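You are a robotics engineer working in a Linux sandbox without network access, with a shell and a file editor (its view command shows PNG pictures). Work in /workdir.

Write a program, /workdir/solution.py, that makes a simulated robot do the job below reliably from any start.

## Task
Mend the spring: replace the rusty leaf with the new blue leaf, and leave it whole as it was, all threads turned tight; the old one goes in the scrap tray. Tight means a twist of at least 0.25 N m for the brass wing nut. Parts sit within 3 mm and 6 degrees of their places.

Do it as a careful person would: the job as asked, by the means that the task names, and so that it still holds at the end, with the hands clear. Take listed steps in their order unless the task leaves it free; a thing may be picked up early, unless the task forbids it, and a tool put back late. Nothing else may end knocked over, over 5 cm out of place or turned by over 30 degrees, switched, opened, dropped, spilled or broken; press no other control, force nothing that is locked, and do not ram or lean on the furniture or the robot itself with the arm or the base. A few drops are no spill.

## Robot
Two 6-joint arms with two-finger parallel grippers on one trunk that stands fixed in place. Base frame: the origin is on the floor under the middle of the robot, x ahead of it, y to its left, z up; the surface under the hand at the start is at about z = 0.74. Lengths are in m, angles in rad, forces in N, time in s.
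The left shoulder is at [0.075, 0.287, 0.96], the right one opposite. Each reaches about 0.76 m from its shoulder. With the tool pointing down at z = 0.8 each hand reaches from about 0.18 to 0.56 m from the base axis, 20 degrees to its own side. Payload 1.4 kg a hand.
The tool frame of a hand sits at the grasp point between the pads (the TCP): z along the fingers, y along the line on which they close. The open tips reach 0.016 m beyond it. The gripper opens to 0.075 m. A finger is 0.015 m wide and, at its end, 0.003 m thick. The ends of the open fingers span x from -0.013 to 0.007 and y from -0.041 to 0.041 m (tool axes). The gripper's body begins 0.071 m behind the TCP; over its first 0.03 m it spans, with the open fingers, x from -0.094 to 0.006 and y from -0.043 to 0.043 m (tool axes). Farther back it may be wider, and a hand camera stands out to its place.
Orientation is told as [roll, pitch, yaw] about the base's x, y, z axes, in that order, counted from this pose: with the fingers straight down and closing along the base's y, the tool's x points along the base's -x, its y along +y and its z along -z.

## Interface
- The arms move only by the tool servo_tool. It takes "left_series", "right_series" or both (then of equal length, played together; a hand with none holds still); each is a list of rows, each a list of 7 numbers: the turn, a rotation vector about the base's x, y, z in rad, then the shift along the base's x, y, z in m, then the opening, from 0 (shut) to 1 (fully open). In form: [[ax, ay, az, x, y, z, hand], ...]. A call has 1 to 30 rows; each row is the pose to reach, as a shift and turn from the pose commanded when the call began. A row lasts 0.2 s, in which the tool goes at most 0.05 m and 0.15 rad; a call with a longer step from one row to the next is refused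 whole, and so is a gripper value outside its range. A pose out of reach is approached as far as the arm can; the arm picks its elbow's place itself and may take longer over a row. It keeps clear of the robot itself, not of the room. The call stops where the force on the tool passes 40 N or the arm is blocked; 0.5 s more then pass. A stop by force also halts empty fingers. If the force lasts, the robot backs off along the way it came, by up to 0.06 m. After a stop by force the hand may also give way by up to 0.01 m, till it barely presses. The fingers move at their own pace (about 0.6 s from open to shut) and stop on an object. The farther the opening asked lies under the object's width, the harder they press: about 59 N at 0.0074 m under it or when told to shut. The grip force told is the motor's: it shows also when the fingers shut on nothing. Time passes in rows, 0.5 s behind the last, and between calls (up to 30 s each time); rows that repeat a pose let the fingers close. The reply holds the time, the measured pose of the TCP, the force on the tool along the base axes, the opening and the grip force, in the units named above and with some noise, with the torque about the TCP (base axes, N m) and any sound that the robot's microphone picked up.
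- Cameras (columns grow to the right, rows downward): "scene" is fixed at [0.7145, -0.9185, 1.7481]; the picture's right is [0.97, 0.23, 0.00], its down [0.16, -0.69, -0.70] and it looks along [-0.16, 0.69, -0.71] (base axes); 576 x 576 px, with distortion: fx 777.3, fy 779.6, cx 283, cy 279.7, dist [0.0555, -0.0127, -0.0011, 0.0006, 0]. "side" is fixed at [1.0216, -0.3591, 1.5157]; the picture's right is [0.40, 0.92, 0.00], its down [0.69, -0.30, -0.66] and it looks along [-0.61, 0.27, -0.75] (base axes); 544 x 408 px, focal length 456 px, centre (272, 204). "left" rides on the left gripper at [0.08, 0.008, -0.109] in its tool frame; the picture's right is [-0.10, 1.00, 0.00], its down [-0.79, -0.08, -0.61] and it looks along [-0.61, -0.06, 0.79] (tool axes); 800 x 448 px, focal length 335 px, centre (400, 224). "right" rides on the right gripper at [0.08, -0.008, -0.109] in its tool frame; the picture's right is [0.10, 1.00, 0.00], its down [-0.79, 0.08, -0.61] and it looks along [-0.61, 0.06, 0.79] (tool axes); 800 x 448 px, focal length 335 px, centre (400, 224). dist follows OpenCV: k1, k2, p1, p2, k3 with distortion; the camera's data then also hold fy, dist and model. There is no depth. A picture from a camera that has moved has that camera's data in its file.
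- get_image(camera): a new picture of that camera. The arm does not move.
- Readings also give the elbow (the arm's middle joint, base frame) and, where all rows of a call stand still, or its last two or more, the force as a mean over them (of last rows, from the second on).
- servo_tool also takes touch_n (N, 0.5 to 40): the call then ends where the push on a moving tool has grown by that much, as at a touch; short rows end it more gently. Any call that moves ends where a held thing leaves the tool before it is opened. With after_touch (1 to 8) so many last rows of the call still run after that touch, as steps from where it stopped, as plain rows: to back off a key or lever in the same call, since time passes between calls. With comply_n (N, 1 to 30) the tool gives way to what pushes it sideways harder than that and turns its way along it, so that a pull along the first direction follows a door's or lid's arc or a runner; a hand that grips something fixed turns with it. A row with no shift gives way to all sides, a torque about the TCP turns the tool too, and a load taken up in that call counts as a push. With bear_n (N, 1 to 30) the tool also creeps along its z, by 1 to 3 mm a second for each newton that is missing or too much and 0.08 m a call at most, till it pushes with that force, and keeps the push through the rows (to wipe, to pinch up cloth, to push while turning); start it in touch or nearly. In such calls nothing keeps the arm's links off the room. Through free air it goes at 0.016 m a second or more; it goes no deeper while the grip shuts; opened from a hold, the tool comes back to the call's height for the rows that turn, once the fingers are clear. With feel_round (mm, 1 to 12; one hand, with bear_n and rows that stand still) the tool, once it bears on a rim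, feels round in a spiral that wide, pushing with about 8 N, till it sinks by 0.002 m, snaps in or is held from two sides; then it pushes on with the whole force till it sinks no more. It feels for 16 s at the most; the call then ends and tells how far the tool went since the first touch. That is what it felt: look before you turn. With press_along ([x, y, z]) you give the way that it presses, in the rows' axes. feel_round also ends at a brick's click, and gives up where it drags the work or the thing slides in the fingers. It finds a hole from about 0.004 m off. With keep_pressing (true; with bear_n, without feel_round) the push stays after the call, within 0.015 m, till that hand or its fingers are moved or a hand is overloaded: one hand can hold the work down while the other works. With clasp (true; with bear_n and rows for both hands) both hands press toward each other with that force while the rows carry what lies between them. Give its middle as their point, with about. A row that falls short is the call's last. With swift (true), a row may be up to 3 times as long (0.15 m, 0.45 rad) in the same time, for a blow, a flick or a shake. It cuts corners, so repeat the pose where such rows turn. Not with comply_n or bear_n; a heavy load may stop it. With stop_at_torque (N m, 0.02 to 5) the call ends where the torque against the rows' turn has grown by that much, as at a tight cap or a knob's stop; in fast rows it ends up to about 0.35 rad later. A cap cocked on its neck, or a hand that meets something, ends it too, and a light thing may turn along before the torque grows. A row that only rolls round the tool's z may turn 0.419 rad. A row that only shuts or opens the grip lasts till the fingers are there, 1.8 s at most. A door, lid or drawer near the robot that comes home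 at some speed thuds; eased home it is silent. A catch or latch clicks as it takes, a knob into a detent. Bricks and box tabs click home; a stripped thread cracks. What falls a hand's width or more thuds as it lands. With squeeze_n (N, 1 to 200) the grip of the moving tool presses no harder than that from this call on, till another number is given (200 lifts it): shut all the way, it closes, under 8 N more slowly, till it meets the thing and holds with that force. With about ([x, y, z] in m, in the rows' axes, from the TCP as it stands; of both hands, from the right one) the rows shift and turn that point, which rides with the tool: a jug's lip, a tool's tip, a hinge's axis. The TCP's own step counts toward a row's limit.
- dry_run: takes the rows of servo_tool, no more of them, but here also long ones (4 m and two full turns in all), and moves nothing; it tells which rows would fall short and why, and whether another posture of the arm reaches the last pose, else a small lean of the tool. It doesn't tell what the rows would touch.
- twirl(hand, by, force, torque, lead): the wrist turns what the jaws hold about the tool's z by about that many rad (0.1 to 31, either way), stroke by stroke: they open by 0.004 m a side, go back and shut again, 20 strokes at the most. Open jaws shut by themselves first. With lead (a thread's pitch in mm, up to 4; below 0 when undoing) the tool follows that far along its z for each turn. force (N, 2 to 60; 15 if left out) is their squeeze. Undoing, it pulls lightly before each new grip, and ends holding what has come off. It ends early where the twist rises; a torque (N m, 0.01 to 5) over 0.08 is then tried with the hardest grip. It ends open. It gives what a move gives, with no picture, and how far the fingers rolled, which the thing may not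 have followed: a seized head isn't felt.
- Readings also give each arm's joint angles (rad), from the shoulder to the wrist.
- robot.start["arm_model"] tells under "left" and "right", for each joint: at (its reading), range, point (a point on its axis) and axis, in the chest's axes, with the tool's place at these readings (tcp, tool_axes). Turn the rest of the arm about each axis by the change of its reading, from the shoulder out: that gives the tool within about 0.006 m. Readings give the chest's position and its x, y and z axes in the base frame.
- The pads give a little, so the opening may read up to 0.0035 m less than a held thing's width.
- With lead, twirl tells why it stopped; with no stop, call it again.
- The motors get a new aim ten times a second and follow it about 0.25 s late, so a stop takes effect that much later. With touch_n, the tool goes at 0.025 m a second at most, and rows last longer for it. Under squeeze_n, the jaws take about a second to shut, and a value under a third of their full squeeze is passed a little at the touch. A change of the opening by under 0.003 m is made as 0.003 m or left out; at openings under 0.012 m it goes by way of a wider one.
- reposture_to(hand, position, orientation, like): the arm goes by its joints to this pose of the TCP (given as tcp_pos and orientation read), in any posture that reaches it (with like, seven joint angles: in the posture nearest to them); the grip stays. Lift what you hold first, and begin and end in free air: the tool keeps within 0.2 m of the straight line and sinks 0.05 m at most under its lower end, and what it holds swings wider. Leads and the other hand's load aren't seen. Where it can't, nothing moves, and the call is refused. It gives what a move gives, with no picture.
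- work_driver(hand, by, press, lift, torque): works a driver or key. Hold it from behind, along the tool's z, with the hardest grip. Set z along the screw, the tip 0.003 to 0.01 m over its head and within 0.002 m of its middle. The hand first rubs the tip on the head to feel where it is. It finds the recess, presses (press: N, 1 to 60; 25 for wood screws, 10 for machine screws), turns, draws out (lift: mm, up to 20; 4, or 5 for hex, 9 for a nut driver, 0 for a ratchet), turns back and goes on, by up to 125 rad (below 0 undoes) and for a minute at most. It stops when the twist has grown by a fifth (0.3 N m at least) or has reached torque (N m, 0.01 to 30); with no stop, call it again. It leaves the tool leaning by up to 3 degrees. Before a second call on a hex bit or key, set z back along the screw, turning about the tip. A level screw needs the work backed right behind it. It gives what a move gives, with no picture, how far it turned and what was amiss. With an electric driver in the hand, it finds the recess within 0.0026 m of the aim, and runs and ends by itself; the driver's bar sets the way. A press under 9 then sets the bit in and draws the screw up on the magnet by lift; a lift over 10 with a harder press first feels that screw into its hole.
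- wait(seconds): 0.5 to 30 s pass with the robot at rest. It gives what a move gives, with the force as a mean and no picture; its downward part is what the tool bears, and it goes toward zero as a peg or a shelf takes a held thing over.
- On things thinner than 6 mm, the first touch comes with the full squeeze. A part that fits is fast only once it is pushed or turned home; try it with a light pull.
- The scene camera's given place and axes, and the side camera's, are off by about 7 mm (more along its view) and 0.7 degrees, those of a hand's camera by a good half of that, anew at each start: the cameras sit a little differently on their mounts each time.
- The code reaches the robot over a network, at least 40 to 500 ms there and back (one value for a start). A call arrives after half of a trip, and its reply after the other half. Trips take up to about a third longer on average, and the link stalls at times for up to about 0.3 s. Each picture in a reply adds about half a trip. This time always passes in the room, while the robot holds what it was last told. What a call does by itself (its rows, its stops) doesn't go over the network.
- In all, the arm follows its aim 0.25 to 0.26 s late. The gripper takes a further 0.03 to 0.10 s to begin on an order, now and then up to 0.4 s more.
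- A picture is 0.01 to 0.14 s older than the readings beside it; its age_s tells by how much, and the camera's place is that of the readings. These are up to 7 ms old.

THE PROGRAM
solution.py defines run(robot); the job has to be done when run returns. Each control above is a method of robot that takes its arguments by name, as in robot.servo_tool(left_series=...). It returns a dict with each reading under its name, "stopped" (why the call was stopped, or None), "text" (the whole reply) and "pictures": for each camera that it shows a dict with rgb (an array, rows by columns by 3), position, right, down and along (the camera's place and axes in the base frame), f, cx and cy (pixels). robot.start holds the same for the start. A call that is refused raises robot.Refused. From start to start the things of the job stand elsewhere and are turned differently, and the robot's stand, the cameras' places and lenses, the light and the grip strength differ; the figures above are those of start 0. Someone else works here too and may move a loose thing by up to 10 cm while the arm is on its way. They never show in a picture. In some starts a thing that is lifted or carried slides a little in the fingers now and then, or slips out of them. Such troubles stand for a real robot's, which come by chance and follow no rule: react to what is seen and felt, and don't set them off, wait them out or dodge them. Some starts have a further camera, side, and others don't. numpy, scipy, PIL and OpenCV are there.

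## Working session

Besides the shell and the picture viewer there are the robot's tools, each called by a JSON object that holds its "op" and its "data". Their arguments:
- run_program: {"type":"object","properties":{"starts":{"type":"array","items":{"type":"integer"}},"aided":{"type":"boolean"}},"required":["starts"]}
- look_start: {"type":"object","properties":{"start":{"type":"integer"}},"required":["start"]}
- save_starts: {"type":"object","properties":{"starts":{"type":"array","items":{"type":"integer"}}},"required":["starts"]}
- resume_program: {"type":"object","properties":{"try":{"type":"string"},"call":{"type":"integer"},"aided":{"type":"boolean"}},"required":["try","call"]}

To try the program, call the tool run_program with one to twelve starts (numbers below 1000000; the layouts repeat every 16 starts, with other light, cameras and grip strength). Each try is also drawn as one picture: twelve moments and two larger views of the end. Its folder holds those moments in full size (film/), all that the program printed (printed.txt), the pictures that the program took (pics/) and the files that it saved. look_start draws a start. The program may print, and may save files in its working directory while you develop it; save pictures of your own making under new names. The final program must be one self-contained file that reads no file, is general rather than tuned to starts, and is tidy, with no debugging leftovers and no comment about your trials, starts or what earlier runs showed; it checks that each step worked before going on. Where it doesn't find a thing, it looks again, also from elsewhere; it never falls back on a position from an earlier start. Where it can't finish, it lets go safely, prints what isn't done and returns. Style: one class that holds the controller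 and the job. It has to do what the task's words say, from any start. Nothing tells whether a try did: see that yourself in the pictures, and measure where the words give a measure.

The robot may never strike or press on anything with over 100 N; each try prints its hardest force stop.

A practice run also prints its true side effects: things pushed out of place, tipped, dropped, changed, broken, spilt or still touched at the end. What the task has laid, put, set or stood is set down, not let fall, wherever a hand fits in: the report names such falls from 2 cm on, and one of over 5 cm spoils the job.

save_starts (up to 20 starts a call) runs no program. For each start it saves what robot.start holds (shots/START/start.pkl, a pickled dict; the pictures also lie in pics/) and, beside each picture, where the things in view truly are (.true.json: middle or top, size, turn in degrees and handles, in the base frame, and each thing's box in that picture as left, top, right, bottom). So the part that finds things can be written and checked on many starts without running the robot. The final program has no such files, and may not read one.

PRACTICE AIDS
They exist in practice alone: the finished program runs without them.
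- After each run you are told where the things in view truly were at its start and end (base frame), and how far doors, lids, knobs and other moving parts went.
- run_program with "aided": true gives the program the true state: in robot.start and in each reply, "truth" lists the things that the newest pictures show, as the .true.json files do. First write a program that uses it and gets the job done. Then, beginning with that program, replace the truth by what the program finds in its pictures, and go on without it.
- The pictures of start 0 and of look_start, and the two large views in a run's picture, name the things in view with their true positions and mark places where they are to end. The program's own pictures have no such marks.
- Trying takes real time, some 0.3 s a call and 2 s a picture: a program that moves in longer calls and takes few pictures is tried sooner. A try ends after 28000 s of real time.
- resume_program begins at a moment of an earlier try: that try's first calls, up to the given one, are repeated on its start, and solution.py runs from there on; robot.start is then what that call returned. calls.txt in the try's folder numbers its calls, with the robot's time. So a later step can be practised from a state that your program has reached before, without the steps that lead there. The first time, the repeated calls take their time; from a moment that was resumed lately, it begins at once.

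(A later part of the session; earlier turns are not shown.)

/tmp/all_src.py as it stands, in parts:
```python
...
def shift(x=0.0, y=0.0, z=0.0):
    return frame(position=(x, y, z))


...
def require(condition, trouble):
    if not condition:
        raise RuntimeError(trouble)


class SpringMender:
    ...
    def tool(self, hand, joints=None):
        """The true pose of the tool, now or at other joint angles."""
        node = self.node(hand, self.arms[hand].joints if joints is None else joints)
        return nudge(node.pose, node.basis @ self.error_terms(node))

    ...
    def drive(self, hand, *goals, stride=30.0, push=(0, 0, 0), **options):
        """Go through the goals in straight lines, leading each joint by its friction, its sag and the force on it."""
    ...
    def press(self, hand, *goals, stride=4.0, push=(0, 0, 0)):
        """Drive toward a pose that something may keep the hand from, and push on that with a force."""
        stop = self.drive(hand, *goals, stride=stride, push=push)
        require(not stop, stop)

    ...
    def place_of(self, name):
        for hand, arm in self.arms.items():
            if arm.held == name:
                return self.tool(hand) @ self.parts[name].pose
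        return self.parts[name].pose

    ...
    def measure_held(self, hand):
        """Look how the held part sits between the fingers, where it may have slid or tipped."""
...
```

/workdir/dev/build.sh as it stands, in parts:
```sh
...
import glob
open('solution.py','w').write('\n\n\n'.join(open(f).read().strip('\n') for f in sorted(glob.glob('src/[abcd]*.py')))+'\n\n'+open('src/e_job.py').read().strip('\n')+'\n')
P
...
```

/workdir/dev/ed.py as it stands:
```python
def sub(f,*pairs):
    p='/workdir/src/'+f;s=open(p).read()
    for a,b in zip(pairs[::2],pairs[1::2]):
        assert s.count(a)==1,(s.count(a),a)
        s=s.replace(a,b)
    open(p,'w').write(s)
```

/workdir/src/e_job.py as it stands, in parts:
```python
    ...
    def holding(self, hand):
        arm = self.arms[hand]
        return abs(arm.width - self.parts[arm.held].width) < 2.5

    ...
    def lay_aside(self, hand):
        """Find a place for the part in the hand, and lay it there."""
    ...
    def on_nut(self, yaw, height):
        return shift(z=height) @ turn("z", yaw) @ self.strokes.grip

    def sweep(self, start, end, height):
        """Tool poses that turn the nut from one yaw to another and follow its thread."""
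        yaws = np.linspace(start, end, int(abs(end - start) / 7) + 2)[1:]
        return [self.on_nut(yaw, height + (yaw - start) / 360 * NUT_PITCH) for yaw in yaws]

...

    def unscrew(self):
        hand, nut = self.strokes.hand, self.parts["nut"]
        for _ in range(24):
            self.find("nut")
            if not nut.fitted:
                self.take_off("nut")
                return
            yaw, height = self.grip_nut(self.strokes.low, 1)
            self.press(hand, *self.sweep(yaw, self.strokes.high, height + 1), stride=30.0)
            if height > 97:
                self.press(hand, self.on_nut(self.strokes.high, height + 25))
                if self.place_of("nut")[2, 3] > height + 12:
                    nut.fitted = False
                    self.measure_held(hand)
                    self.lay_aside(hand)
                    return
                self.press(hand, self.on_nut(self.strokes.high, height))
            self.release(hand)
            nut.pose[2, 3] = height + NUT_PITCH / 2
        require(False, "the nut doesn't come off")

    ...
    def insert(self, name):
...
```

```bash
cd /workdir && sed -n 380,690p src/d_ctl.py
```

```text
    def in_tray(self, name):
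        part, tray = self.parts[name], self.parts["tray"]
        if part is tray or part.pose is None or tray.pose is None:
            return False
        return (np.abs(carry(inv(tray.pose) @ part.pose, part.shape.corners)[:, :2]) < (156, 51)).all()

    def measure_held(self, hand):
        """Look how the held part sits between the fingers, where it may have slid or tipped."""
        arm, view = self.arms[hand], self.look(hand)
        part = self.parts[arm.held]
        view.maps[HOLE] = 1   # up in the air a hole need not look dark
        # A picture tells little about distance, so the part is taken to slide across the line of sight.
        for covariance in (spread((2, 0.7, 0.4), (1, 2, 1)), spread((7, 0.7, 2), (1.5, 12, 2))):
            part.pose = arm.grasped
            if self.measure(view, arm.held, turned_spread(covariance, turn("y", 36) @ arm.grasped)):
                if not near(part.pose, arm.grasped, 3, 4):
                    arm.grasped = part.pose
                return view
        raise RuntimeError(f"the {arm.held} is not where it was in the hand")

    def find_loose(self, views, name, middle, radius, floor=0.0):
        """Search round the middle for a part, on the table or on the spring's top. Tells whether it was found."""
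        part, card = self.parts[name], np.float32(ndimage.binary_erosion(self.card(), iterations=4, border_value=1))

        def barred(x, y):
            return np.abs(y) > LEAF_HALF_WIDTH + 5 if floor else pick(card, (np.dstack([y, x]) - AXES[0][0]) / CELL)

        def locate(view, lie, middle, radius):
            vars(part).update(lie, pose=None, floor=floor)
            others, body = self.bodies(view), (part.shape, shift(z=floor) @ part.rest)
            covers = [others.pop(each) for each in ("gripper", "trunk") if each in others]
            return spot(view, {name: body}, middle, radius, covers, others.values(), barred)

        before = dict(vars(part))
        found = [(*locate(view, part.lies[0], middle, radius), view) for view in views]
        for place, score, view in sorted(found, key=lambda each: -each[1]):
            matches = [(0.0, before)]
            for lie in part.lies if score > 0.25 else ():
                part.pose = locate(view, lie, place[:2, 3], 25)[0] @ lie["rest"]
                match = self.measure_lying(view, name, 24 if name == "tray" else 12)
                matches.append((match * (1.1 if lie["rest"] is before["rest"] else 1), dict(vars(part))))
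            match, state = max(matches, key=lambda each: each[0])
            vars(part).update(state)
            if match:
                return True
        return False

    def upright(self, name):
        return self.parts[name].rest[2, 2] > 0.9

    def survey_views(self):
        """Pictures of the whole table: from above the spring, to either side, and then from all cameras."""
        self.park("right")
        views = []
        for pose in (grip((-70, -20, 210), heading(self.base), 10),
                     self.robot_frame() @ grip((290, 270, 990), -75, -15),
                     self.robot_frame() @ grip((270, 380, 990), 100, -15)):
            self.travel("left", pose)
            views.append(self.look("left"))
        self.park("left")
        return views + [self.look(camera) for camera in self.robot.start["pictures"]]

    def take_post(self, tools, costs):
        """Bring a hand to the one of these poses that costs least to look from. Tells which hand, if any."""
        field = overhead(self.obstacles())
        costs = costs + np.array([self.effort(field, hand, tools, 60) + self.arms[hand].parked for hand in HANDS])
        which, best = np.unravel_index(costs.argmin(), costs.shape)
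        if np.isinf(costs.min()):
            return None
        self.park(HANDS[1 - which])
        self.arms[HANDS[which]].opening = 60.0
        self.travel(HANDS[which], tools[best])
        return HANDS[which]

    def overlook(self, x, y, *bearings, slant=0):
        """Pictures of a place on the table from above, if possible at this slant and facing one of the bearings."""
        yaws, leans = np.array(list(product(range(0, 360, 15), (-10, 0, 15, 30, 45)))).T
        tools = np.array([grip((x, y, 0), yaw, lean) @ shift(z=-190) for yaw, lean in zip(yaws, leans)])
        facing = np.cos(np.radians(np.subtract.outer(yaws, bearings))).max(1)
        view = clearance(self.obstacles(), tools, np.linspace((80, 0, -109), (12, 0, 145), 24))
        hand = self.take_post(tools, np.abs(leans - slant) / 15 - 3 * facing - view.clip(-4) / 4)
        return [self.look(hand)] if hand else []

    def forget(self, name):
        part = self.parts[name]
        if part.pose is not None:
            vars(part).update(part.lies[0], last_seen=part.pose, pose=None, fitted=False)

    def find_on_spring(self, view, name):
        """Look whether a part sits in its place or lies loose on top of the spring."""
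        part, leaves = self.parts[name], [each for key, each in self.parts.items() if "leaf" in key and each.fitted]
        part.pose = part.last_seen
        part.fitted = self.measure_fitted(view, name)
        if not part.fitted:
            part.pose = None
        top = max([76.0, *(leaf.home[2, 3] for leaf in leaves)])
        return part.fitted or self.find_loose([view], name, (0, 0), 130, top)

    def find(self, name):
        """Make sure that the place of a part is known: look where it was last, and then all over the table."""
        part = self.parts[name]
        searches = [*(partial(self.overlook, *part.last_seen[:2, 3], bearing) for bearing in (90, 210, 330)),
                    self.survey_views, *(partial(self.overlook, x, y, -y) for y in (-90, 90) for x in (-330, -110, 110, 330))]
        while part.pose is None:
            require(searches, f"the {name} is nowhere to be seen")
            views = searches.pop(0)()
            if views and (part.home is None or not self.find_on_spring(views[0], name)):
                self.find_loose(views, name, (0, -50), 430)
            if part.pose is not None and "leaf" in name and not part.fitted and not part.floor:
                # Only from its side does a leaf show for sure which way up it lies.
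                middle, yaw = part.pose[:2, 3], heading(part.pose)
                self.find_loose(self.overlook(*middle, yaw - 90, yaw + 90, slant=30), name, middle, 25)

    # ------------------------------------------------------------ planning

    def table(self):
        """For each cell of the plan, whether it is known to be table top: bare, or under a known thing."""
        wood, shown = (ndimage.uniform_filter(votes, 3) for votes in self.votes)
        top = (wood > 0.45 * shown) & (shown > 0.2)
        for name, part in self.parts.items():
            if part.pose is not None and all(arm.held != name for arm in self.arms.values()):
                cells = (carry(part.pose, part.shape.corners)[:, 1::-1] - AXES[0][0]) / CELL
                hull = cv2.convexHull(cells.round().astype(np.int32))
                top |= ndimage.binary_dilation(cv2.fillConvexPoly(np.zeros(top.shape), hull, 1), iterations=3)
        regions = ndimage.label(ndimage.binary_opening(ndimage.binary_closing(top, iterations=2), iterations=3))[0]
        return ndimage.binary_fill_holes(regions == regions[len(regions) // 2, len(regions) // 2])

    def card(self):
        """The cells behind the spring where no table top shows: there the instruction card stands, leaning back."""
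        return ~self.table() & (AXES[1] >= 48)

    def obstacles(self, without=None, spots=False):
        """The field of distances to all but one part, and if asked to the spots kept for the others."""
        field = np.full([len(axis) for axis in AXES], AMPLE, np.float32)
        card = self.card()
        card = (ndimage.distance_transform_edt(~card) - ndimage.distance_transform_edt(card)) * CELL
        for k in np.flatnonzero(AXES[2] < 280):
            back = int(0.45 * k)
            field[:, back:, k] = np.minimum(card[:, :card.shape[1] - back], AMPLE)
        stamp(field, TRUNK, self.robot_frame())
        for name, part in self.parts.items():
            for pose in (part.pose, part.spot if spots else None):
                if pose is not None and name != without:
                    stamp(field, part.shape, pose)
        return field

    def effort(self, field, hand, tools, opening, way_out=None):
        """What each tool pose costs in strain and crowding, coming from above; infinite where it can't be had."""
        arm, robot, points = self.arms[hand], inv(self.robot_frame()), hand_points(hand, opening)
        ends = [tools] if way_out is None else [tools, way_out @ tools]
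        cost = np.max([strain(arm, robot @ shift(z=35) @ tools, 1 + self.daring),
                       *(strain(arm, robot @ end, self.daring) for end in ends)], 0)
        for pose in arm.setbacks:
            apart = (tools - pose)[:, :3] * [(100, 100, 100, 1), (100, 100, 100, 1), (100, 100, 100, 0.3)]
            cost += 5 * np.exp(-(apart ** 2).sum((1, 2)) / 50 ** 2)
        body = points[points[:, 2] < -60]
        able = np.isfinite(cost)
        cost[able] += np.where((tools[able, 2, :3] @ body.T).min(1) + tools[able, 2, 3] > 6, 0, np.inf)
        for end in ends:
            able = np.isfinite(cost)
            cost[able] += crowding(clearance(field, end[able], points), 2 - 2 * self.daring, 16) / len(ends)
        return cost

    def ways(self, name, few, many, grips=None):
        """For each hand and grip: the effort of carrying the part between the best of few poses and each of many."""
        part, field = self.parts[name], overhead(self.obstacles(name))

        def effort(hand, pinched, poses):
            on_spring = poses[:, 2, 3].min() > 60
            cost = np.full(len(poses), np.inf if on_spring and hand not in part.fitters else 0.0)
            if not on_spring:
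                cost += crowding(clearance(field, shift(z=10) @ poses, part.shape.points), 5, 10)
            able = np.isfinite(cost)
            cost[able] = self.effort(field, hand, poses[able] @ pinched, part.opening,
                                     part.way_out if on_spring else None)
            return cost

        for hand, (cost, pinched) in grips or [(hand, each) for hand in HANDS for each in part.grips]:
            cost += 0 if grips else effort(hand, pinched, few).min()
            if np.isfinite(cost) and len(many):
                yield hand, pinched, cost + effort(hand, pinched, many)

    def onward(self, name, poses, goals):
        """The least effort of carrying the part from each of the poses to one of the goals."""
        return np.min([np.full(len(poses), np.inf), *(costs for _, _, costs in self.ways(name, goals, poses))], 0)

    def choose(self, name, goals, costs=0.0, start=None):
        """The hand, the grip and the goal for carrying the part with the least effort, if it can be done."""
        grips = [(hand, (0.0, inv(self.parts[name].pose))) for hand, arm in self.arms.items() if arm.held == name]
        start = self.place_of(name) if start is None else start
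        plans = [((costs + efforts).min(), hand, pinched, goals[(costs + efforts).argmin()])
                 for hand, pinched, efforts in self.ways(name, start[None], goals, grips)]
        cost, *plan = min(plans, key=lambda each: each[0], default=(np.inf,))
        return plan if np.isfinite(cost) else None

    def resting(self, name, poses):
        """What it costs to leave the part at each pose, so near the table's edge."""
        margins = np.float32(ndimage.distance_transform_edt(self.table()) * CELL)[..., None]
        return crowding(clearance(margins, poses, self.parts[name].shape.corners), 12, 40)

    def clear_spots(self, name, rest):
        """The places where there is room for the part to rest so, and their costs."""
        part = self.parts[name]
        x, y, yaw = np.meshgrid(np.arange(-420, 421, 14), np.arange(-252, 253, 12), np.arange(0, 360, 15))
        spots = level(x, y, 0, yaw) @ rest
        costs = norm(spots[:, :2, 3] - self.place_of(name)[:2, 3], axis=1) / 120 + self.resting(name, spots)
        spots, costs = spots[np.isfinite(costs)], costs[np.isfinite(costs)]
        costs += crowding(clearance(overhead(self.obstacles(name, True)), spots, part.shape.points), 12, AMPLE)
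        return spots[np.isfinite(costs)], costs[np.isfinite(costs)]

    def free_spots(self, name, dead_end=100):
        """Places on the table to lay the part, and their costs: those from which it gets on easily cost less."""
        spots, costs = self.clear_spots(name, self.parts[name].rest)
        return spots, costs + np.minimum(self.onward(name, spots, self.destinations(name)), dead_end)

    def destinations(self, name):
        """The poses at which a part may end; one that has fallen over first goes to where it can be righted."""
        part = self.parts[name]
        if name == "rusty leaf":
            x, y, yaw = np.meshgrid((-14, 0, 14), (-10, 0, 10), (-4, 0, 4, 176, 180, 184))
            return self.parts["tray"].pose @ level(x, y, TRAY_FLOOR, yaw) @ part.rest
        if not self.upright(name):
            spots, costs = self.clear_spots(name, tipped_nut(NUT_RIGHTS_ITSELF) if name == "nut" else part.rest)
            if name != "nut":
                costs += np.min([efforts for _, _, efforts in self.turnings(name, spots)], 0)
            return spots[costs < costs.min() + 3]
        if name == "nut":
            return level(0, 0, NUT_MIDWAY, self.strokes.high + np.array([0, 180]))
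        return part.home @ level(0, 0, 0, (0, 180) if "leaf" in name else 0)

    def turnings(self, name, poses):
        """Ways to turn a leaf end over end where it lies on its back: the hand, its grips, and the effort at each pose.

        The hand lifts one end till the leaf hangs, tilts to swing it past the plumb line, and comes down in an arc.
        """
        part, field = self.parts[name], overhead(self.obstacles(name))
        handle = part.shape.corners[:, 0].max() - 24
        length, angles = 2 * handle + 24, np.radians(np.arange(0, 91, 10))
        places = np.c_[handle * (1 - 2 * np.sin(angles)), 0 * angles, 2.3 + (length + 12) * np.cos(angles)]
        places = np.vstack([(handle, 0, 2.3), places[0], places])
        for hand, yaw, end in product(HANDS, (0, 180), (1, -1)):
            leans = np.interp(range(len(places)), (0, 1, 2, 4, 9), (15, 25, 70, 70, 30) if end > 0 else (30, 70, 25, 25, 15))
            way = inv(part.rest) @ turn("z", yaw) @ [pinch(place * (end, 1, 1), 0, lean) for place, lean in zip(places, leans)]
            yield hand, way, np.max([self.effort(field, hand, poses @ way[k], part.opening) for k in (0, 1, 2, 6, -1)], 0)

    def plan_turn(self, name):
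        hand, way, effort = min(self.turnings(name, self.parts[name].pose[None]), key=lambda each: each[2][0])
        return (hand, way[0], way[1:]) if np.isfinite(effort[0]) and not self.parts[name].floor else None

    def plan_strokes(self):
        """Choose the hand, its lean and the half turn over which it works the nut."""
        nut, field, yaws, plans = self.parts["nut"], overhead(self.obstacles("nut")), np.arange(-270, 271, 5), []
        for hand in HANDS:
            for lean in (10, 15, 20, 25):
                tools = level(0, 0, NUT_MIDWAY, yaws) @ pinch(NUT_HUB, 0, lean)
                costs = self.effort(field, hand, tools, nut.opening, shift(z=20))
                worst = ndimage.maximum_filter1d(costs, 37, mode="constant", cval=np.inf)
                plans.append((worst.min() + abs(lean - 15) / 10, hand, lean, yaws[worst.argmin()]))
        cost, hand, lean, middle = min(plans)
        require(np.isfinite(cost), "there is no room to turn the nut")
        self.strokes = SimpleNamespace(hand=hand, grip=pinch(NUT_HUB, 0, lean), low=middle - 90, high=middle + 90)
        nut.fitters, nut.lies[0]["grips"][:] = [hand], [(0.0, pinch(NUT_HUB, yaw, lean)) for yaw in (0, 180)]

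    def drag_grips(self, name, field):
        """Cost, hand and grip for each way to pinch a lying part; the hand tilts away from what stands close by."""
        part, tilts = self.parts[name], np.array([0, -5, 5, -9, 9, -13, 13])
        opening = part.width + DRAG_PLAY
        heights = np.maximum(3 + 3.5 * self.daring, opening / 2 * np.abs(np.sin(np.radians(tilts))))
        for hand, (point, yaw), lean in product(HANDS, part.handles, (-15, 0, 15, 30, 40)):
            grips = inv(part.rest) @ [pinch((*point, height), yaw, lean, tilt) for tilt, height in zip(tilts, heights)]
            costs = self.effort(field, hand, part.pose @ grips, opening) + np.abs(tilts) / 3
            if np.isfinite(costs.min()):
                yield costs.min() + abs(lean) / 30 + norm(point) / 50, hand, grips[costs.argmin()]

    def plan_drag(self, name):
        """The hand, the grip and the way for sliding a part toward where it can be picked up."""
        part, field = self.parts[name], self.obstacles(name)
        x, y, yaw = np.meshgrid(*[np.arange(-200, 201, 10)] * 2, np.arange(-90, 91, 5), indexing="ij")
        poses = level(x + part.pose[0, 3], y + part.pose[1, 3], 0, yaw + heading(part.pose)) @ part.rest
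        start = len(poses) // 2
        # The part rides over the base plate, so only what stands higher than that is in its way.
        room = clearance(field[..., 3:9].min(2, keepdims=True), poses, part.shape.points)
        steps = 0.5 + crowding(room, min(2, room[start] - 1), 14)
        table_edge = AXES[1][self.table().any(0).argmax()] + 5
        steps[(poses[:, 1, :3] @ part.shape.corners.T).min(1) + poses[:, 1, 3] < table_edge] = np.inf
        field, ends = overhead(field), np.full(len(poses), np.inf)
        some = np.flatnonzero(np.isfinite(steps) & ((x % 20 == 0) & (y % 20 == 0) & (yaw % 10 == 0)).ravel())
        ends[some] = crowding(clearance(field, poses[some], part.shape.points), 12, AMPLE)
        ends[some] += self.resting(name, poses[some])
        some = np.flatnonzero(np.isfinite(ends))
        ends[some] += self.onward(name, poses[some], self.destinations(name))
        to_go = np.minimum(ends, flood(ends.reshape(x.shape), steps.reshape(x.shape)).ravel() + 10)
        plans = []
        for cost, hand, pinched in sorted(self.drag_grips(name, field), key=lambda each: each[0])[:16]:
            costs = np.where(np.isfinite(to_go), steps, np.inf)
            tools = shift(z=DRAG_LIFT) @ poses[np.isfinite(costs)] @ pinched
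            costs[np.isfinite(costs)] += self.effort(field, hand, tools, part.width + DRAG_PLAY)
            sums = flood(np.where((x == 0) & (y == 0) & (yaw == 0), 0, np.inf), 0.15 * costs.reshape(x.shape))
            totals = cost / 3 + sums.ravel() + to_go
            if totals.min() < totals[start]:
                way = trace_back(sums, np.unravel_index(totals.argmin(), x.shape))
                plans.append((totals.min(), hand, pinched, poses[np.ravel_multi_index(way.T, x.shape)]))
        return min(plans, key=lambda plan: plan[0], default=[None])[1:]
```

```bash
cd /workdir && cat src/a_geo.py; cat dev/k.py; cat dev/lg.sh
```

```text
"""Mend a leaf spring: swap its rusty leaf for the blue one.

Lengths are in millimetres. Poses are 4 x 4 matrices in the frame of the spring's stand: x runs
along the spring, y from the pins' heads to their tips, z up from the table. The hand cameras
measure where the hands truly are by fitting a model of the spring to their pictures.
"""
from functools import partial, reduce
from itertools import product
from types import SimpleNamespace

import cv2
import numpy as np
from numpy.linalg import inv, norm
from scipy import ndimage
from scipy.spatial.transform import Rotation

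HANDS = ("left", "right")
TABLE_HEIGHT = 740.0
FULL_OPENING = 75.0

# Materials, with the mean and spread of their colours (see material_maps). PLAIN is anything but wood,
# and HOLE is a small patch that is darker than all round it.
WOOD, GREEN, DARK, STEEL, RED, BRASS, RUST, BLUE, PLAIN, HOLE, FINGER = range(11)
COLOURS = np.array([
    [(0.00, 0.01, -0.06), (0.035, 0.05, 0.22)],
    [(-0.22, 0.09, -0.72), (0.06, 0.05, 0.29)],
    [(-0.02, 0.19, -0.86), (0.045, 0.045, 0.28)],
    [(-0.12, 0.25, -0.20), (0.06, 0.06, 0.33)],
    [(0.87, 0.12, -0.67), (0.17, 0.09, 0.39)],
    [(0.19, -0.65, -0.85), (0.09, 0.22, 0.50)],
    [(0.37, -0.18, -0.58), (0.07, 0.07, 0.26)],
    [(-0.38, 0.62, -0.47), (0.09, 0.09, 0.28)]], np.float32)

CLIP_X = 108.0
BOLT_TOP = 106.0
LEAF_THICKNESS = 8.0
LEAF_HALF_WIDTH = 17.3
PIN_HOLE_Z = 84.5
PIN_MOUTH_Y = -91.0
PIN_HOME_Y = -41.2
TRAY_FLOOR = 4.0
NUT_HUB = (0.0, 0.0, 4.0)
NUT_PITCH = 1.5
NUT_MIDWAY = 96.0
NUT_TIGHT = 0.6
NUT_RIGHTS_ITSELF = 36.0
DRAG_LIFT = 7.0
DRAG_PLAY = 10.0
LEAF_BITE = 5.7
AIMS = np.array([(0, 0), (1, 0), (-1, 0), (0, 1), (0, -1)]) * 1.3
DOWN, INWARD = np.array([(0, 0, -1.0), (0, 1.0, 0)])


# ---------------------------------------------------------------- poses

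def frame(rotation=np.eye(3), position=(0, 0, 0)):
    pose = np.eye(4)
    pose[:3, :3], pose[:3, 3] = rotation, position
    return pose


def rotation(vector):
    return cv2.Rodrigues(np.array(vector, float))[0]


def rotation_vector(matrix):
    return Rotation.from_matrix(matrix).as_rotvec()


def shift(x=0.0, y=0.0, z=0.0):
    return frame(position=(x, y, z))


def turn(axis, degrees):
    return frame(rotation(np.eye(3)["xyz".index(axis)] * np.radians(degrees)))


def carry(pose, points):
    return points @ pose[:3, :3].T + pose[:3, 3]


def nudge(pose, step):
    """The pose shifted by step[:3] and turned about its own origin by step[3:]."""
    return frame(rotation(step[3:]) @ pose[:3, :3], pose[:3, 3] + step[:3])


def gap(start, goal):
    """The step that nudges start into goal."""
    return np.r_[goal[:3, 3] - start[:3, 3], rotation_vector(goal[:3, :3] @ start[:3, :3].T)]


def near(pose, other, millimetres, degrees):
    step = gap(pose, other)
    return norm(step[:3]) < millimetres and norm(step[3:]) < np.radians(degrees)


def heading(pose):
    return np.degrees(np.arctan2(pose[1, 0], pose[0, 0]))


def level(x, y, z, yaw):
    """Level poses, one for each element of the arguments."""
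    x, y, z, yaw = (np.ravel(each) for each in np.broadcast_arrays(x, y, z, np.radians(yaw)))
    poses = np.tile(np.eye(4), (len(x), 1, 1))
    poses[:, :3, :3], poses[:, :3, 3] = Rotation.from_rotvec(np.outer(yaw, (0, 0, 1))).as_matrix(), np.c_[x, y, z]
    return poses


def spread(millimetres, degrees):
    """Covariance of a step, from the standard deviations of its shift and its turn."""
    return np.diag(np.r_[np.ones(3) * millimetres, np.ones(3) * np.radians(degrees)] ** 2)


def grip(position, yaw, lean):
    """A tool pose. At yaw 0 the jaws close along y and a lean points the fingers toward +x."""
    return shift(*position) @ turn("z", yaw) @ turn("y", 180 - lean)


def turned_spread(covariance, pose):
    """The covariance of a step, told in the axes of this pose."""
    axes = np.kron(np.eye(2), pose[:3, :3])
    return axes.T @ covariance @ axes


def pinch(point, yaw, lean, tilt=0.0):
    """The grip that has the lowest corner of the fingertips level with the point, and their middle over it."""
    tips = grip((0, 0, 4.1 * abs(np.sin(np.radians(lean)))), 0, lean) @ shift(-2.4, 0, -15.6)
    return shift(*point) @ turn("z", yaw) @ turn("x", tilt) @ tips


# ---------------------------------------------------------------- shapes

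def prism(polygon, low, high, axis=2):
    return np.array([np.insert(np.array(polygon, float), axis, end, 1) for end in (low, high)])


def box(x0, x1, y0, y1, z0, z1):
    return prism([(x0, y0), (x1, y0), (x1, y1), (x0, y1)], z0, z1)


def rod(radius, low, high, axis=2, sides=12):
    angles = (np.arange(sides) + 0.5) * 2 * np.pi / sides
    return prism(radius * np.c_[np.cos(angles), np.sin(angles)], low, high, axis)


def solid(pieces):
    """Corners, face planes and edges of a body made of convex (material, two rings) pieces."""
    corners, normals, offsets, materials, first, edges = [], [], [], [], [], []
    for material, rings in pieces:
        count, corner, face = rings.shape[1], len(corners), len(normals)
        middle = rings.mean((0, 1))
        sides = [rings[[0, 0, 1, 1], [i, (i + 1) % count, (i + 1) % count, i]] for i in range(count)]
        for polygon in [*rings, *sides]:
            spokes = polygon - polygon.mean(0)
            normal = np.cross(spokes, np.roll(spokes, -1, 0)).sum(0)
            normal *= np.sign(normal @ (polygon.mean(0) - middle)) / norm(normal)
            normals.append(normal)
            offsets.append(normal @ polygon.mean(0))
            materials.append(material)
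        for i in range(count):
            j = (i + 1) % count
            edges += [(corner + i, corner + j, face, face + 2 + i),
                      (corner + count + i, corner + count + j, face + 1, face + 2 + i),
                      (corner + j, corner + count + j, face + 2 + i, face + 2 + j)]
        first.append(face)
        corners += list(rings.reshape(-1, 3))
    points = [np.linspace(corners[i], corners[j], int(norm(corners[j] - corners[i]) / 12) + 2) for i, j, _, _ in edges]
    return SimpleNamespace(
        hulls=[rings.reshape(-1, 3) for _, rings in pieces], points=np.unique(np.vstack(points).round(), axis=0),
        corners=np.array(corners), normals=np.array(normals), offsets=np.array(offsets),
        materials=np.array(materials), first=np.array(first), edges=np.array(edges),
        piece=np.searchsorted(first, np.arange(len(normals)), "right") - 1)


def leaf_pieces(half_length, material, top=0.0, tip_width=11.1):
    """An arched leaf, with the middle of its upper face at the height top."""
    stations = np.r_[np.linspace(23.5, half_length - 14, int(half_length / 32) + 1), half_length]
    rings = []
    for x in np.r_[-stations[::-1], stations]:
        width = tip_width if abs(x) == half_length else LEAF_HALF_WIDTH
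        run = abs(x) - 23.5
        z = top - run ** 2 / 1070 + 2.65 * (run / 200) ** 3
        rings.append([(x, -width, z), (x, width, z),
                      (x, width, z - LEAF_THICKNESS), (x, -width, z - LEAF_THICKNESS)])
    return [(material, np.array(rings[i:i + 2])) for i in range(len(rings) - 1)]


def leaf_solid(half_length, material):
    """A loose leaf: its flat middle is cut into wedges round the bolt hole."""
    pieces, hole = leaf_pieces(half_length, material), rod(5.7, 0, 1)[0, :, :2]
    rim = np.clip(8 * hole, (-23.5, -LEAF_HALF_WIDTH), (23.5, LEAF_HALF_WIDTH))
    del pieces[len(pieces) // 2]
    leaf = solid(pieces + [(material, prism([hole[i - 1], rim[i - 1], rim[i], hole[i]], -LEAF_THICKNESS, 0))
                           for i in range(len(hole))])
    leaf.materials[leaf.first[len(pieces):] + 5] = HOLE
    return leaf


def stand_solid():
    """The base plate with the bolt, the clips and the two leaves that stay on it."""
    pieces = [(GREEN, box(-255, 255, -40, 40, 0, 4)), (GREEN, box(-21.8, 21.8, -14.2, 14.2, 4, 60)),
              (STEEL, rod(4.1, 68, BOLT_TOP))]
    for x in (1, -1):
        pieces.append((STEEL, rod(5.6, -25.9, 25.9, 1) + [222.6 * x, 0, 20.5]))
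        for y in (1, -1):
            flare = [(18.3, 88.8), (21.1, 88.8), (23.6, 97), (20.8, 97)]
            pieces += [(material, rings * [x, y, 1]) for material, rings in (
                (STEEL, rod(6.5, 4, 11.2, sides=6) + [170, 29.2, 0]),
                (GREEN, box(210, 235.2, 20.1, 25.7, 4, 31.5)),
                (STEEL, box(CLIP_X - 11, CLIP_X + 11, 18.3, 21.1, 48.6, 88.8)),
                (STEEL, prism(flare, CLIP_X - 11, CLIP_X + 11, 0)))]
    return solid(pieces + leaf_pieces(224.4, DARK, 68, LEAF_HALF_WIDTH) + leaf_pieces(165, DARK, 76))


def pin_solid():
    """A pin along y, with the outer end of its head at the origin."""
    point = np.array([rod(2.7, 66, 70, 1)[0], rod(1.5, 66, 70, 1)[1]])
    return solid([(RED, box(-6.8, 6.8, 0, 20, -6.8, 6.8)), (STEEL, rod(2.7, 20, 66, 1)), (STEEL, point)])


def nut_solid():
    wing = prism([(11.3, 4.3), (23.9, 9.6), (23.9, 23.5), (21.4, 24.8), (15, 24.8), (8.7, 12.8)], -2.3, 2.3, 1)
    return solid([(BRASS, rod(10.4, 0, 12.4, sides=20)), (BRASS, wing), (BRASS, wing * [-1, 1, 1])])


def tipped_nut(tilt, roll=0.0):
    """The pose in which the nut touches the table when its axis is tilted so far."""
    pose = turn("x", tilt) @ turn("z", roll)
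    return shift(z=-carry(pose, nut_solid().corners)[:, 2].min()) @ pose


def tray_solid():
    walls = [box(152, 155, -50, 50, 0, 25), box(-155, 155, 47, 50, 0, 25)]
    return solid([(STEEL, box(-152, 152, -47, 47, 0, 4))] + [(PLAIN, wall * [k, k, 1]) for wall in walls for k in (1, -1)])


def trunk_solid():
    """The slab that carries the arms, and the arms' feet, in the base frame."""
    return solid([(PLAIN, box(-80, 163, -428, 428, 798, 860))]
                 + [(PLAIN, rod(48, 860, 1000, sides=8) + [60, y, 0]) for y in (300, -300)])


def hand_points(hand, opening):
    """Points on the outside of a whole hand, with its camera and wrist, in the tool frame."""
    finger = np.array([box(-1.7, 6.5, 0, 3.5, 15.6, 0)[0], box(-75, 6.5, 0, 27, -62, 0)[0]]) + [0, opening / 2, 0]
    camera = box(70, 102, -6, 22, -135, -100) * [1, 1 if hand == "left" else -1, 1]
    return solid([(FINGER, rings) for rings in (
        finger, finger * [1, -1, 1], camera, box(0, 70, -5, 5, -128, -118), box(-76, -12, -32, 32, -230, -101),
        box(-94, 6, -43, 43, -101, -70), box(-94, 6, -14, 14, -71, -70))]).points


def gripper_solid(hand, opening):
    """The fingers and their rail in the tool frame."""
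    mirror = 1 if hand == "left" else -1
    levels = (15.6, 2, -6.5, -35, -50.6, -61.7)
    backs = (-1.7, -12.9, -21.5, -46.5, -64.1, -74.9)
    insides = (0, -0.4, 0.2, 1.8, 3.4, 4.2)
    pieces = [box(-80, -1.8, -38.1, 38.1, -100, -70.2),
              (box(-60, 5.2, -35.3, 24.7, -70.1, -63.2) + [0, opening / 2, 0]) * [1, mirror, 1]]
    for side, ridge, bevel, outsides in ((-1, 0.4, 0.5, (3.5, 6.1, 6.7, 18.1, 25, 26.6)),
                                         (1, -0.8, 3.0, (3.2, 5.8, 8.6, 20.4, 26.7, 26.9))):
        rings = [[(6.5, inside, z), (6.5, outside - (0.5 if z > 0 else bevel), z),
                  (6.0 if z > 0 else ridge, outside, z), (back, inside + 0.2, z), (back, inside, z)]
                 for z, back, inside, outside in zip(levels, backs, insides, outsides)]
        rings = (np.array(rings) + [0, opening / 2, 0]) * [1, side * mirror, 1]
        pieces += [rings[i:i + 2] for i in range(len(rings) - 1)]
    return solid([(FINGER, rings) for rings in pieces])


"""full flow with logs and a checkpoint after each step; resumes from /workdir/dev/from.txt if robot.start is not a true start"""
from h import *
from h import _print
import traceback
class K(Dev):
    first=0
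    def steps(s):
        def wrap(k,title,step):
            def go():
                print('=== step',k,title);step();s.checkpoint(str(k+1));_print('%d:#%d'%(k,s.robot.n),end=' ');s.dump()
            return title,go
        return [wrap(k,*e) for k,e in enumerate(super().steps())][s.first:s.last]
    def recover(s):
        super().recover();s.checkpoint('r%d'%s.robot.n)
    drops=None
    flip=()
    def stack(s,name):
        s.fake=name if name in s.flip else None
        super().stack(name)
    fake=None
    def upright(s,name): return name!=s.fake and super().upright(name)
    def turn_over(s,name):
        _print('[#%d turn %s]'%(s.robot.n,name),end=' ')
        super().turn_over(name);s.fake=None;s.flip=[n for n in s.flip if n!=name]
    def play(s,hand,commands,**o):
        """dev: lets go on purpose now and then, to practise the recovery"""
        arm=s.arms[hand]
        if s.drops is None:
            a=open('/workdir/dev/drop.txt').read().split();s.chance,s.drops,s.which=float(a[0]),int(a[1]),a[2:]
            s.rng=np.random.default_rng(int(abs(s.base[0,3])*1e4)%100000+s.robot.n+int(time.time()))
        if arm.held and s.upright(arm.held) and s.drops and len(commands)>3 and (not s.which or any(w in arm.held for w in s.which)) and not o:
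            P=[s.tool(hand,j)@s.parts[arm.held].pose for j in commands]
            if norm(P[-1][:3,3]-s.place_of(arm.held)[:3,3])>28 and max(p[2,3] for p in P)>32 and s.rng.random()<s.chance:
                ok=[i for i in range(1,min(len(P),14)) if P[i][2,3]>28 and not(s.parts[arm.held].fitted and 'pin' in arm.held and P[i][1,3]>-95)]
                if ok:
                    r=s.rng.choice(ok);s.drops-=1
                    stop=super().play(hand,commands[:r+1])
                    if stop: return stop
                    print('  #%d DROP'%s.robot.n,arm.held,fmt(s.place_of(arm.held)));_print('[#%d DROP %s at %s]'%(s.robot.n,arm.held,s.place_of(arm.held)[:3,3].round()),end=' ')
                    arm.opening=s.parts[arm.held].width+7;super().play(hand,commands[r:r+3]);arm.aim=arm.joints
                    return 'dropped'
        return super().play(hand,commands,**o)
    def attempt(s,action):
        def go():
            try: action()
            except Exception as e:
                print('!! #%d'%s.robot.n,traceback.format_exc());_print('[#%d %s]'%(s.robot.n,str(e)[:90]),end=' ');raise
        return super().attempt(go)
def run(robot):
    t=time.time()
    if robot.start['time']>1:
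        L=[l.split() for l in open('/workdir/dev/from.txt') if l.strip()]
        def miss(l):
            r=pickle.load(open(l[0],'rb'))[1]['reply'];return sum(norm(np.subtract(r[h+'_tcp_pos'],robot.start[h+'_tcp_pos'])) for h in HANDS)+1e-4*abs(r['time']-robot.start['time'])
        path,first,*last=min(L,key=miss)
        s=K.restore(robot,path);s.drops=None;s.first=int(first);s.last=int(last[0]) if last else 99
    else: s=K(Spy(robot));s.last=99
    exec(open('/workdir/dev/pre.txt').read())
    try: s.mend()
    finally: s.dump();_print('t=%.0f real=%.0f'%(s.reply['time'],time.time()-t))
# lg.sh RUN FROM TO : log between two calls, compact
awk -v a=$2 -v b=$3 '/^  #/{n=substr($1,2)+0} /^    fit [0-9]/{n=substr($2,1,3)+0; if(length($2)>9&&substr($2,4,1)!="_")n=substr($2,1,4)+0} n>=a&&n<=b' /workdir/runs/$1/log.txt | grep "^  #\|^    fit\|^    meas\|^Trouble\|^===\|^  plan" | sed 's/^ *//;s/_left//;s/  */ /g;s/score /s/;s/agree /a/;s/ [0-9.]*s$//;s/ t[0-9]* / /;s/ M \[[^]]*\]//;s/\([0-9]\)\.\([] ]\)/\1\2/g;s/ | [-0-9. ]*\] F/] F/' | cut -c1-${4:-130}
```

```bash
cd /workdir && ls -d runs/058* | tr '\n' ' '; R=$(ls -d runs/058*801* | head -1); echo $R; head -c 1500 $R/printed.txt; echo; grep -n "=== step\|^!!" $R/log.txt | cut -c1-80 | head -40
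```

```text
runs/058_start800 runs/058_start801 runs/058_start802 runs/058_start803 runs/058_start804 runs/058_start805 runs/058_start806 runs/058_start807 runs/058_start808 runs/058_start809 runs/058_start810 runs/058_start811 runs/058_start801
0:#13 1:#27 2:#42 [#50 DROP right pin at [ 105. -107.   81.]] [#51 dropped] 3:#57 [#161 DROP nut at [ -0.  -1. 101.]] [#162 dropped] [#174 DROP nut at [ -2.  -2. 117.]] [#175 dropped] [#189 stopped in row 12 (left hand): the held thing left the tool; the commanded pose is now the] [#202 stopped in row 16 (left hand): the held thing left the tool; the commanded pose is now the] [#218 stopped in row 16 (left hand): the held thing left the tool; the commanded pose is now the] [#226 the nut is not where it was] [#237 stopped in row 16 (left hand): the held thing left the tool; the commanded pose is now the] [#253 stopped in row 16 (left hand): the held thing left the tool; the commanded pose is now the] [#267 stopped in row 16 (left hand): the held thing left the tool; the commanded pose is now the] [#283 stopped in row 16 (left hand): the held thing left the tool; the commanded pose is now the] [#299 stopped in row 16 (left hand): the held thing left the tool; the commanded pose is now the] [#312 stopped in row 16 (left hand): the held thing left the tool; the commanded pose is now the] t=819 real=680

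1:=== step 0 look the bench over
31:=== step 1 make room
53:=== step 2 take out the left pin
76:=== step 3 take out the right pin
88:!! #51 Traceback (most recent call last):
93:    print('=== step',k,title);step();s.checkpoint(str(k+1));_print('%d:#%d'%(
119:=== step 3 take out the right pin
129:=== step 4 take off the nut
248:!! #162 Traceback (most recent call last):
253:    print('=== step',k,title);step();s.checkpoint(str(k+1));_print('%d:#%d'%
270:=== step 4 take off the nut
284:!! #175 Traceback (most recent call last):
289:    print('=== step',k,title);step();s.checkpoint(str(k+1));_print('%d:#%d'%
306:=== step 4 take off the nut
321:!! #189 Traceback (most recent call last):
326:    print('=== step',k,title);step();s.checkpoint(str(k+1));_print('%d:#%d'%
343:=== step 4 take off the nut
361:!! #202 Traceback (most recent call last):
366:    print('=== step',k,title);step();s.checkpoint(str(k+1));_print('%d:#%d'%
383:=== step 4 take off the nut
406:!! #218 Traceback (most recent call last):
411:    print('=== step',k,title);step();s.checkpoint(str(k+1));_print('%d:#%d'%
428:=== step 4 take off the nut
441:!! #226 Traceback (most recent call last):
446:    print('=== step',k,title);step();s.checkpoint(str(k+1));_print('%d:#%d'%
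467:=== step 4 take off the nut
487:!! #237 Traceback (most recent call last):
492:    print('=== step',k,title);step();s.checkpoint(str(k+1));_print('%d:#%d'%
509:=== step 4 take off the nut
532:!! #253 Traceback (most recent call last):
537:    print('=== step',k,title);step();s.checkpoint(str(k+1));_print('%d:#%d'%
554:=== step 4 take off the nut
577:!! #267 Traceback (most recent call last):
582:    print('=== step',k,title);step();s.checkpoint(str(k+1));_print('%d:#%d'%
599:=== step 4 take off the nut
622:!! #283 Traceback (most recent call last):
627:    print('=== step',k,title);step();s.checkpoint(str(k+1));_print('%d:#%d'%
644:=== step 4 take off the nut
669:!! #299 Traceback (most recent call last):
674:    print('=== step',k,title);step();s.checkpoint(str(k+1));_print('%d:#%d'%
```

```bash
cd /workdir && sh dev/lg.sh 058_start801 140 220 170
```

```text
#140 l -> (1 -1 121) off [-0.2 -1.3 -2.4] F [-3 -1 -2] w 19.8 
#141 l -> (1 -1 144) off [-1.3 -0.7 -24.7] F [ -7 -5 -15] w 19.8 
#142 l -> (1 -1 119) off [-0.1 -0.7 -0.3] F [4 3 1] w 19.8 
#143 l -> (1 -2 119) off [-0.1 0.1 0.0] F [3 1 1] w 19.8 
#144 open left 62 -> 62.0 f 0
#146 l -> (-1 1 144) off [0.0 1.0 0.4] F [0 0 1] w 62.0 
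fit 147 stand n 1285 s0.85 a0.79 [-0.5 -0.0 -0.5 | 0.04 -0.18 0.11]
fit 147 nut n 159 s0.96 a0.84 [0.2 0.3 0.4 | 0.35 1.22 -1.63]
meas nut 0.80 (0.4 -0.1 99.3 | 0.3 1.2 -58.6) 
#148 l -> (-1 2 120) off [-0.5 0.6 -0.6] F [0 1 1] w 62.0 
#149 open left 0 -> 19.8 f 53
#150 l -> (1 -1 122) off [0.8 -3.2 -3.6] F [-4 -1 -2] w 19.8 
#151 l -> (1 -1 145) off [0.1 -2.7 -26.2] F [ -6 -4 -17] w 19.8 
#152 l -> (1 -1 120) off [0.6 -1.9 -1.8] F [ 4 2 -0] w 19.8 
#153 l -> (2 -3 118) off [0.2 -0.2 -0.1] F [ 3 2 -0] w 19.8 
#154 open left 62 -> 62.6 f 0
#156 l -> (-1 1 145) off [-0.3 1.5 -0.4] F [ 0 -1 1] w 62.6 
fit 157 stand n 1312 s0.85 a0.76 [0.3 0.4 0.1 | 0.01 0.10 -0.03]
fit 157 nut n 164 s0.96 a0.86 [-0.2 0.2 -0.3 | -0.45 -1.40 -0.46]
meas nut 0.82 (-0.1 -0.3 99.7 | -0.4 -1.4 122.6) 
#158 l -> (-0 1 120) off [0.8 0.0 0.3] F [-1 -0 2] w 62.6 
#159 open left 0 -> 19.8 f 53
#160 l -> (1 -1 122) off [-0.0 -1.6 -1.6] F [-1 -1 -0] w 19.8 
#161 DROP nut (-0.2 -1.3 101.1 | -0.4 0.3 -56.6)
#162 l -> (1 -1 145) off [-1.6 -1.5 -4.7] F [ 0 -0 -3] w 26.7 dropped 
Trouble: dropped
#164 l -> (-1 -3 141) off [0.1 0.5 0.8] F [2 0 1] w 26.7 
#165 open left 62 -> 61.7 f 0
#166 l -> (-1 -3 177) off [-1.3 -0.3 -1.6] F [ 0 -1 -2] w 61.7 
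=== step 4 take off the nut
#167 l -> (-1 -96 165) off [0.4 -1.4 -1.7] F [-0 0 1] w 61.7 
fit 168 stand n 1574 s0.84 a0.77 [-0.1 -0.5 -0.3 | 0.15 0.21 -0.03]
fit 168 nut n 117 s0.95 a0.82 [-0.0 -0.1 -1.6 | 0.13 0.29 -0.93]
meas nut 0.78 (-0.1 -0.0 100.4 | 0.1 0.3 -57.5) 
#169 l -> (-1 1 145) off [-0.8 0.5 0.8] F [1 1 2] w 61.7 
fit 170 stand n 1286 s0.85 a0.78 [-0.1 0.0 0.0 | 0.07 -0.02 0.01]
fit 170 nut n 159 s0.96 a0.84 [0.2 0.0 0.2 | 0.38 1.27 0.00]
meas nut 0.80 (0.1 -0.2 100.6 | 0.4 1.3 -57.5) 
#171 l -> (-1 1 121) off [0.1 0.0 0.5] F [-0 1 1] w 61.7 
#172 open left 0 -> 19.8 f 53
#173 l -> (1 -1 123) off [-0.7 -1.4 -1.1] F [-4 -2 -1] w 19.8 
#174 DROP nut (-2.1 -1.6 117.0 | 0.9 0.3 122.5)
#175 l -> (1 -1 146) off [-1.8 -0.9 -1.8] F [-0 0 -2] w 26.7 dropped 
Trouble: dropped
#177 l -> (-1 -2 145) off [-1.6 -0.5 1.2] F [-0 1 -1] w 26.7 
#178 open left 62 -> 61.7 f 0
#179 l -> (-2 -3 181) off [-1.8 -1.1 -3.0] F [ 1 -0 -2] w 61.7 
=== step 4 take off the nut
#180 l -> (-2 -96 165) off [-1.2 -0.6 -1.0] F [ 1 -0 1] w 58.9 
fit 181 stand n 1577 s0.85 a0.77 [0.2 -0.3 -0.1 | 0.04 -0.01 -0.01]
fit 181 nut n 112 s0.95 a0.92 [-0.0 0.0 -1.3 | -0.19 -0.08 -4.88]
meas nut 0.88 (-0.0 -0.0 100.7 | -0.2 -0.1 117.9) 
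#182 l -> (-1 1 145) off [0.6 -0.9 -0.1] F [1 1 1] w 61.7 
fit 183 stand n 1287 s0.85 a0.78 [-0.1 -0.2 -0.2 | 0.06 -0.06 -0.01]
fit 183 nut n 163 s0.96 a0.85 [-0.2 -0.0 0.3 | -0.35 -0.81 -0.03]
meas nut 0.82 (0.1 -0.1 101.0 | -0.4 -0.8 117.9) 
#184 l -> (-1 1 122) off [-0.4 -0.7 -1.2] F [-2 -1 1] w 61.7 
#185 l -> (-1 1 122) off [0.5 0.1 -1.8] F [ 2 2 -0] w 61.7 
#186 l -> (-1 1 122) off [-2.0 -1.0 -1.4] F [ 0 -0 -2] w 61.7 
#187 l -> (-1 1 122) off [0.7 -0.1 0.2] F [-0 -1 -2] w 61.7 
#188 open left 0 -> 19.5 f 53
#189 l -> (1 -1 124) off [-0.9 0.9 8.3] F [ 1 1 -0] w 0.0 stopped in row 12 (left hand): the held thing left the tool; the commanded pose is now the measured one 
Trouble: stopped in row 12 (left hand): the held thing left the tool; the commanded pose is now the measured one
#191 l -> (0 -0 132) off [0.0 0.0 0.0] F [ 0 -0 1] w 0.0 
#192 open left 62 -> 62.3 f 0
#193 l -> (2 1 171) off [-0.0 -0.9 -2.0] F [-1 0 -2] w 62.3 
=== step 4 take off the nut
#194 l -> (2 -95 165) off [-0.5 -0.8 -1.3] F [1 0 0] w 59.2 
fit 195 stand n 1569 s0.84 a0.77 [0.2 -0.2 -0.0 | 0.11 -0.01 0.06]
fit 195 nut n 108 s0.74 a0.48 [-0.5 0.2 -1.3 | 0.41 -0.86 41.35]
meas nut 0.36 (0.5 -0.0 100.7 | 0.1 -0.9 -122.0) 
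#196 l -> (-1 -1 145) off [-1.2 1.7 0.9] F [ 2 -0 2] w 62.3 
fit 197 stand n 1228 s0.86 a0.78 [0.2 -0.3 -0.5 | -0.04 -0.23 -0.13]
fit 197 nut n 163 s0.74 a0.39 [-0.1 -0.2 0.4 | 0.23 0.53 5.67]
meas nut 0.00 (0.0 0.0 100.7 | 0.0 0.0 -122.0) 
fit 197 nut n 203 s0.80 a0.76 [-0.6 0.3 -0.4 | 1.29 -1.38 59.17]
meas nut 0.61 (0.6 0.3 100.3 | 0.4 -1.8 -62.8) 
#198 l -> (-1 1 145) off [-0.3 0.3 1.6] F [0 0 2] w 62.3 
fit 199 stand n 1291 s0.85 a0.76 [-0.4 -0.2 -0.6 | 0.08 -0.17 0.07]
fit 199 nut n 139 s0.97 a0.84 [0.3 0.2 0.8 | 0.07 0.89 1.50]
meas nut 0.81 (0.3 -0.1 101.1 | 0.1 0.9 -61.3) 
#200 l -> (-1 0 122) off [-1.4 0.3 -0.6] F [-1 -1 1] w 62.3 
#201 open left 0 -> 19.8 f 53
#202 l -> (1 -1 124) off [13.2 10.8 5.0] F [ 0 1 -0] w 0.0 stopped in row 16 (left hand): the held thing left the tool; the commanded pose is now the measured one 
Trouble: stopped in row 16 (left hand): the held thing left the tool; the commanded pose is now the measured one
#204 l -> (14 9 129) off [-0.2 -0.4 -0.3] F [2 1 0] w 0.0 
#205 open left 62 -> 62.0 f 0
#206 l -> (17 7 164) off [-4.2 -3.1 -2.8] F [-0 -0 -3] w 62.0 
=== step 4 take off the nut
#207 l -> (16 -122 134) off [-1.0 -4.0 0.2] F [ 1 -0 2] w 59.2 
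fit 208 stand n 1683 s0.81 a0.75 [-0.0 1.1 1.0 | -0.42 -0.04 0.10]
fit 208 nut n 111 s0.86 a0.41 [0.7 -0.5 -1.7 | 0.71 0.70 17.98]
meas nut 0.00 (0.0 0.0 102.0 | 0.0 0.0 41.1) 
fit 208 nut n 101 s0.87 a0.50 [0.5 -0.2 -3.9 | -0.61 3.67 19.02]
meas nut 0.44 (0.6 0.2 98.1 | 0.0 3.7 60.1) 
#209 l -> (-1 -1 143) off [-3.9 -1.7 -0.9] F [-3 -1 0] w 62.0 
#210 l -> (-1 -1 143) off [0.8 0.2 -1.3] F [-1 -1 -0] w 62.0 
fit 211 stand n 1262 s0.86 a0.74 [0.7 -0.9 0.1 | 0.07 -0.05 -0.16]
fit 211 nut n 144 s0.75 a0.40 [0.1 -0.1 2.8 | 0.11 -0.38 -5.74]
meas nut 0.00 (0.0 0.0 98.1 | 0.0 0.0 60.1) 
fit 211 nut n 202 s0.82 a0.77 [0.8 -0.4 2.0 | -1.75 1.28 58.29]
meas nut 0.63 (0.8 0.5 100.1 | -0.9 1.9 118.4) 
#212 l -> (-1 1 145) off [-2.3 -2.3 0.3] F [0 1 1] w 62.0 
fit 213 stand n 1311 s0.85 a0.77 [-0.2 -0.1 -0.4 | 0.09 -0.13 0.08]
fit 213 nut n 140 s0.96 a0.84 [-0.3 -0.2 1.0 | -0.14 -1.19 2.10]
meas nut 0.81 (0.3 -0.1 101.1 | -0.2 -1.2 120.5) 
#214 l -> (-1 -0 122) off [-1.9 -1.4 -2.6] F [-3 -2 -0] w 62.0 
#215 l -> (-1 -0 122) off [-3.2 -1.2 -2.5] F [-3 -2 1] w 62.0 
#216 l -> (-1 -0 122) off [-0.5 0.1 -0.3] F [-0 -0 0] w 62.0 
#217 open left 0 -> 19.8 f 53
#218 l -> (1 -1 124) off [11.3 11.2 6.3] F [-0 0 -0] w 0.0 stopped in row 16 (left hand): the held thing left the tool; the commanded pose is now the measured one 
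Trouble: stopped in row 16 (left hand): the held thing left the tool; the commanded pose is now the measured one
#220 l -> (12 9 130) off [-0.6 -0.4 -0.0] F [ 0 -1 0] w 0.0 
```

```bash
cd /workdir && cp -r src src_bak11 && grep -n "^  #18[89]\|^  #173\|^  #202" runs/058_start801/log.txt | cut -c1-200; sed -n '186,191p' runs/058_start801/calls.txt | cut -c1-200; ls runs/058_start801/cp_* | tr '\n' ' ' | sed 's/runs.058_start801.//g'; cat dev/ed.py
python3 - <<'P'
import sys; sys.path.insert(0,'dev')
from ed import sub
sub('e_job.py','''            self.press(hand, *self.sweep(yaw, self.strokes.high, height + 1), stride=30.0)
            if height > 97:
                self.press(hand, self.on_nut(self.strokes.high, height + 25))
                if self.place_of("nut")[2, 3] > height + 12:
                    nut.fitted = False
                    self.measure_held(hand)
                    self.lay_aside(hand)
                    return
                self.press(hand, self.on_nut(self.strokes.high, height))
''','''            near_end = height > 97
            self.drive(hand, *self.sweep(yaw, self.strokes.high, height + 1), stop_at_torque=0.35 if near_end else 5)
            require(self.holding(hand), "the nut has slipped out")
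            if near_end and self.pull_nut(hand):
                self.measure_held(hand)
                self.lay_aside(hand)
                return
''','''    def unscrew(self):''','''    def pull_nut(self, hand):
        """Pull lightly at the nut. Tells whether it came off the bolt."""
        nut, start = self.parts["nut"], self.tool(hand)
        self.press(hand, shift(z=25) @ start)
        nut.fitted = self.tool(hand)[2, 3] < start[2, 3] + 12
        if nut.fitted:
            self.press(hand, start)
        return not nut.fitted

    def unscrew(self):''')
P
echo "/workdir/runs/058_start801/cp_r179.pkl 4 5" > dev/from.txt
```

```text
281:  #173 t478 l -> (1 -1 123) off [-0.7 -1.4 -1.1 | -0.24 0.22 -0.33] F [-4. -2. -1.] M [-0.02 -0.12 -0.04] w 19.8  
319:  #188 open left 0 -> 19.5 f 53
320:  #189 t514 l -> (1 -1 124) off [-0.9 0.9 8.3 | 1.32 0.09 -101.24] F [ 1.  1. -0.] M [-0.01 -0.01  0.01] w 0.0 stopped in row 12 (left hand): the held thing left the tool; the commanded pose is no
360:  #202 t546 l -> (1 -1 124) off [13.2 10.8 5.0 | 4.54 -0.50 -76.11] F [ 0.  1. -0.] M [ 0.01 -0.04  0.  ] w 0.0 stopped in row 16 (left hand): the held thing left the tool; the commanded pose is n
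186 506.6 s servo_tool
187 508.3 s servo_tool
188 509.8 s servo_tool
189 513.6 s servo_tool
190 515.6 s wait
191 517.3 s servo_tool
cp_1.pkl cp_2.pkl cp_3.pkl cp_4.pkl cp_r166.pkl cp_r179.pkl cp_r193.pkl cp_r206.pkl cp_r222.pkl cp_r228.pkl cp_r241.pkl cp_r257.pkl cp_r271.pkl cp_r287.pkl cp_r303.pkl cp_r316.pkl cp_r55.pkl def sub(f,*pairs):
    p='/workdir/src/'+f;s=open(p).read()
    for a,b in zip(pairs[::2],pairs[1::2]):
        assert s.count(a)==1,(s.count(a),a)
        s=s.replace(a,b)
    open(p,'w').write(s)
```

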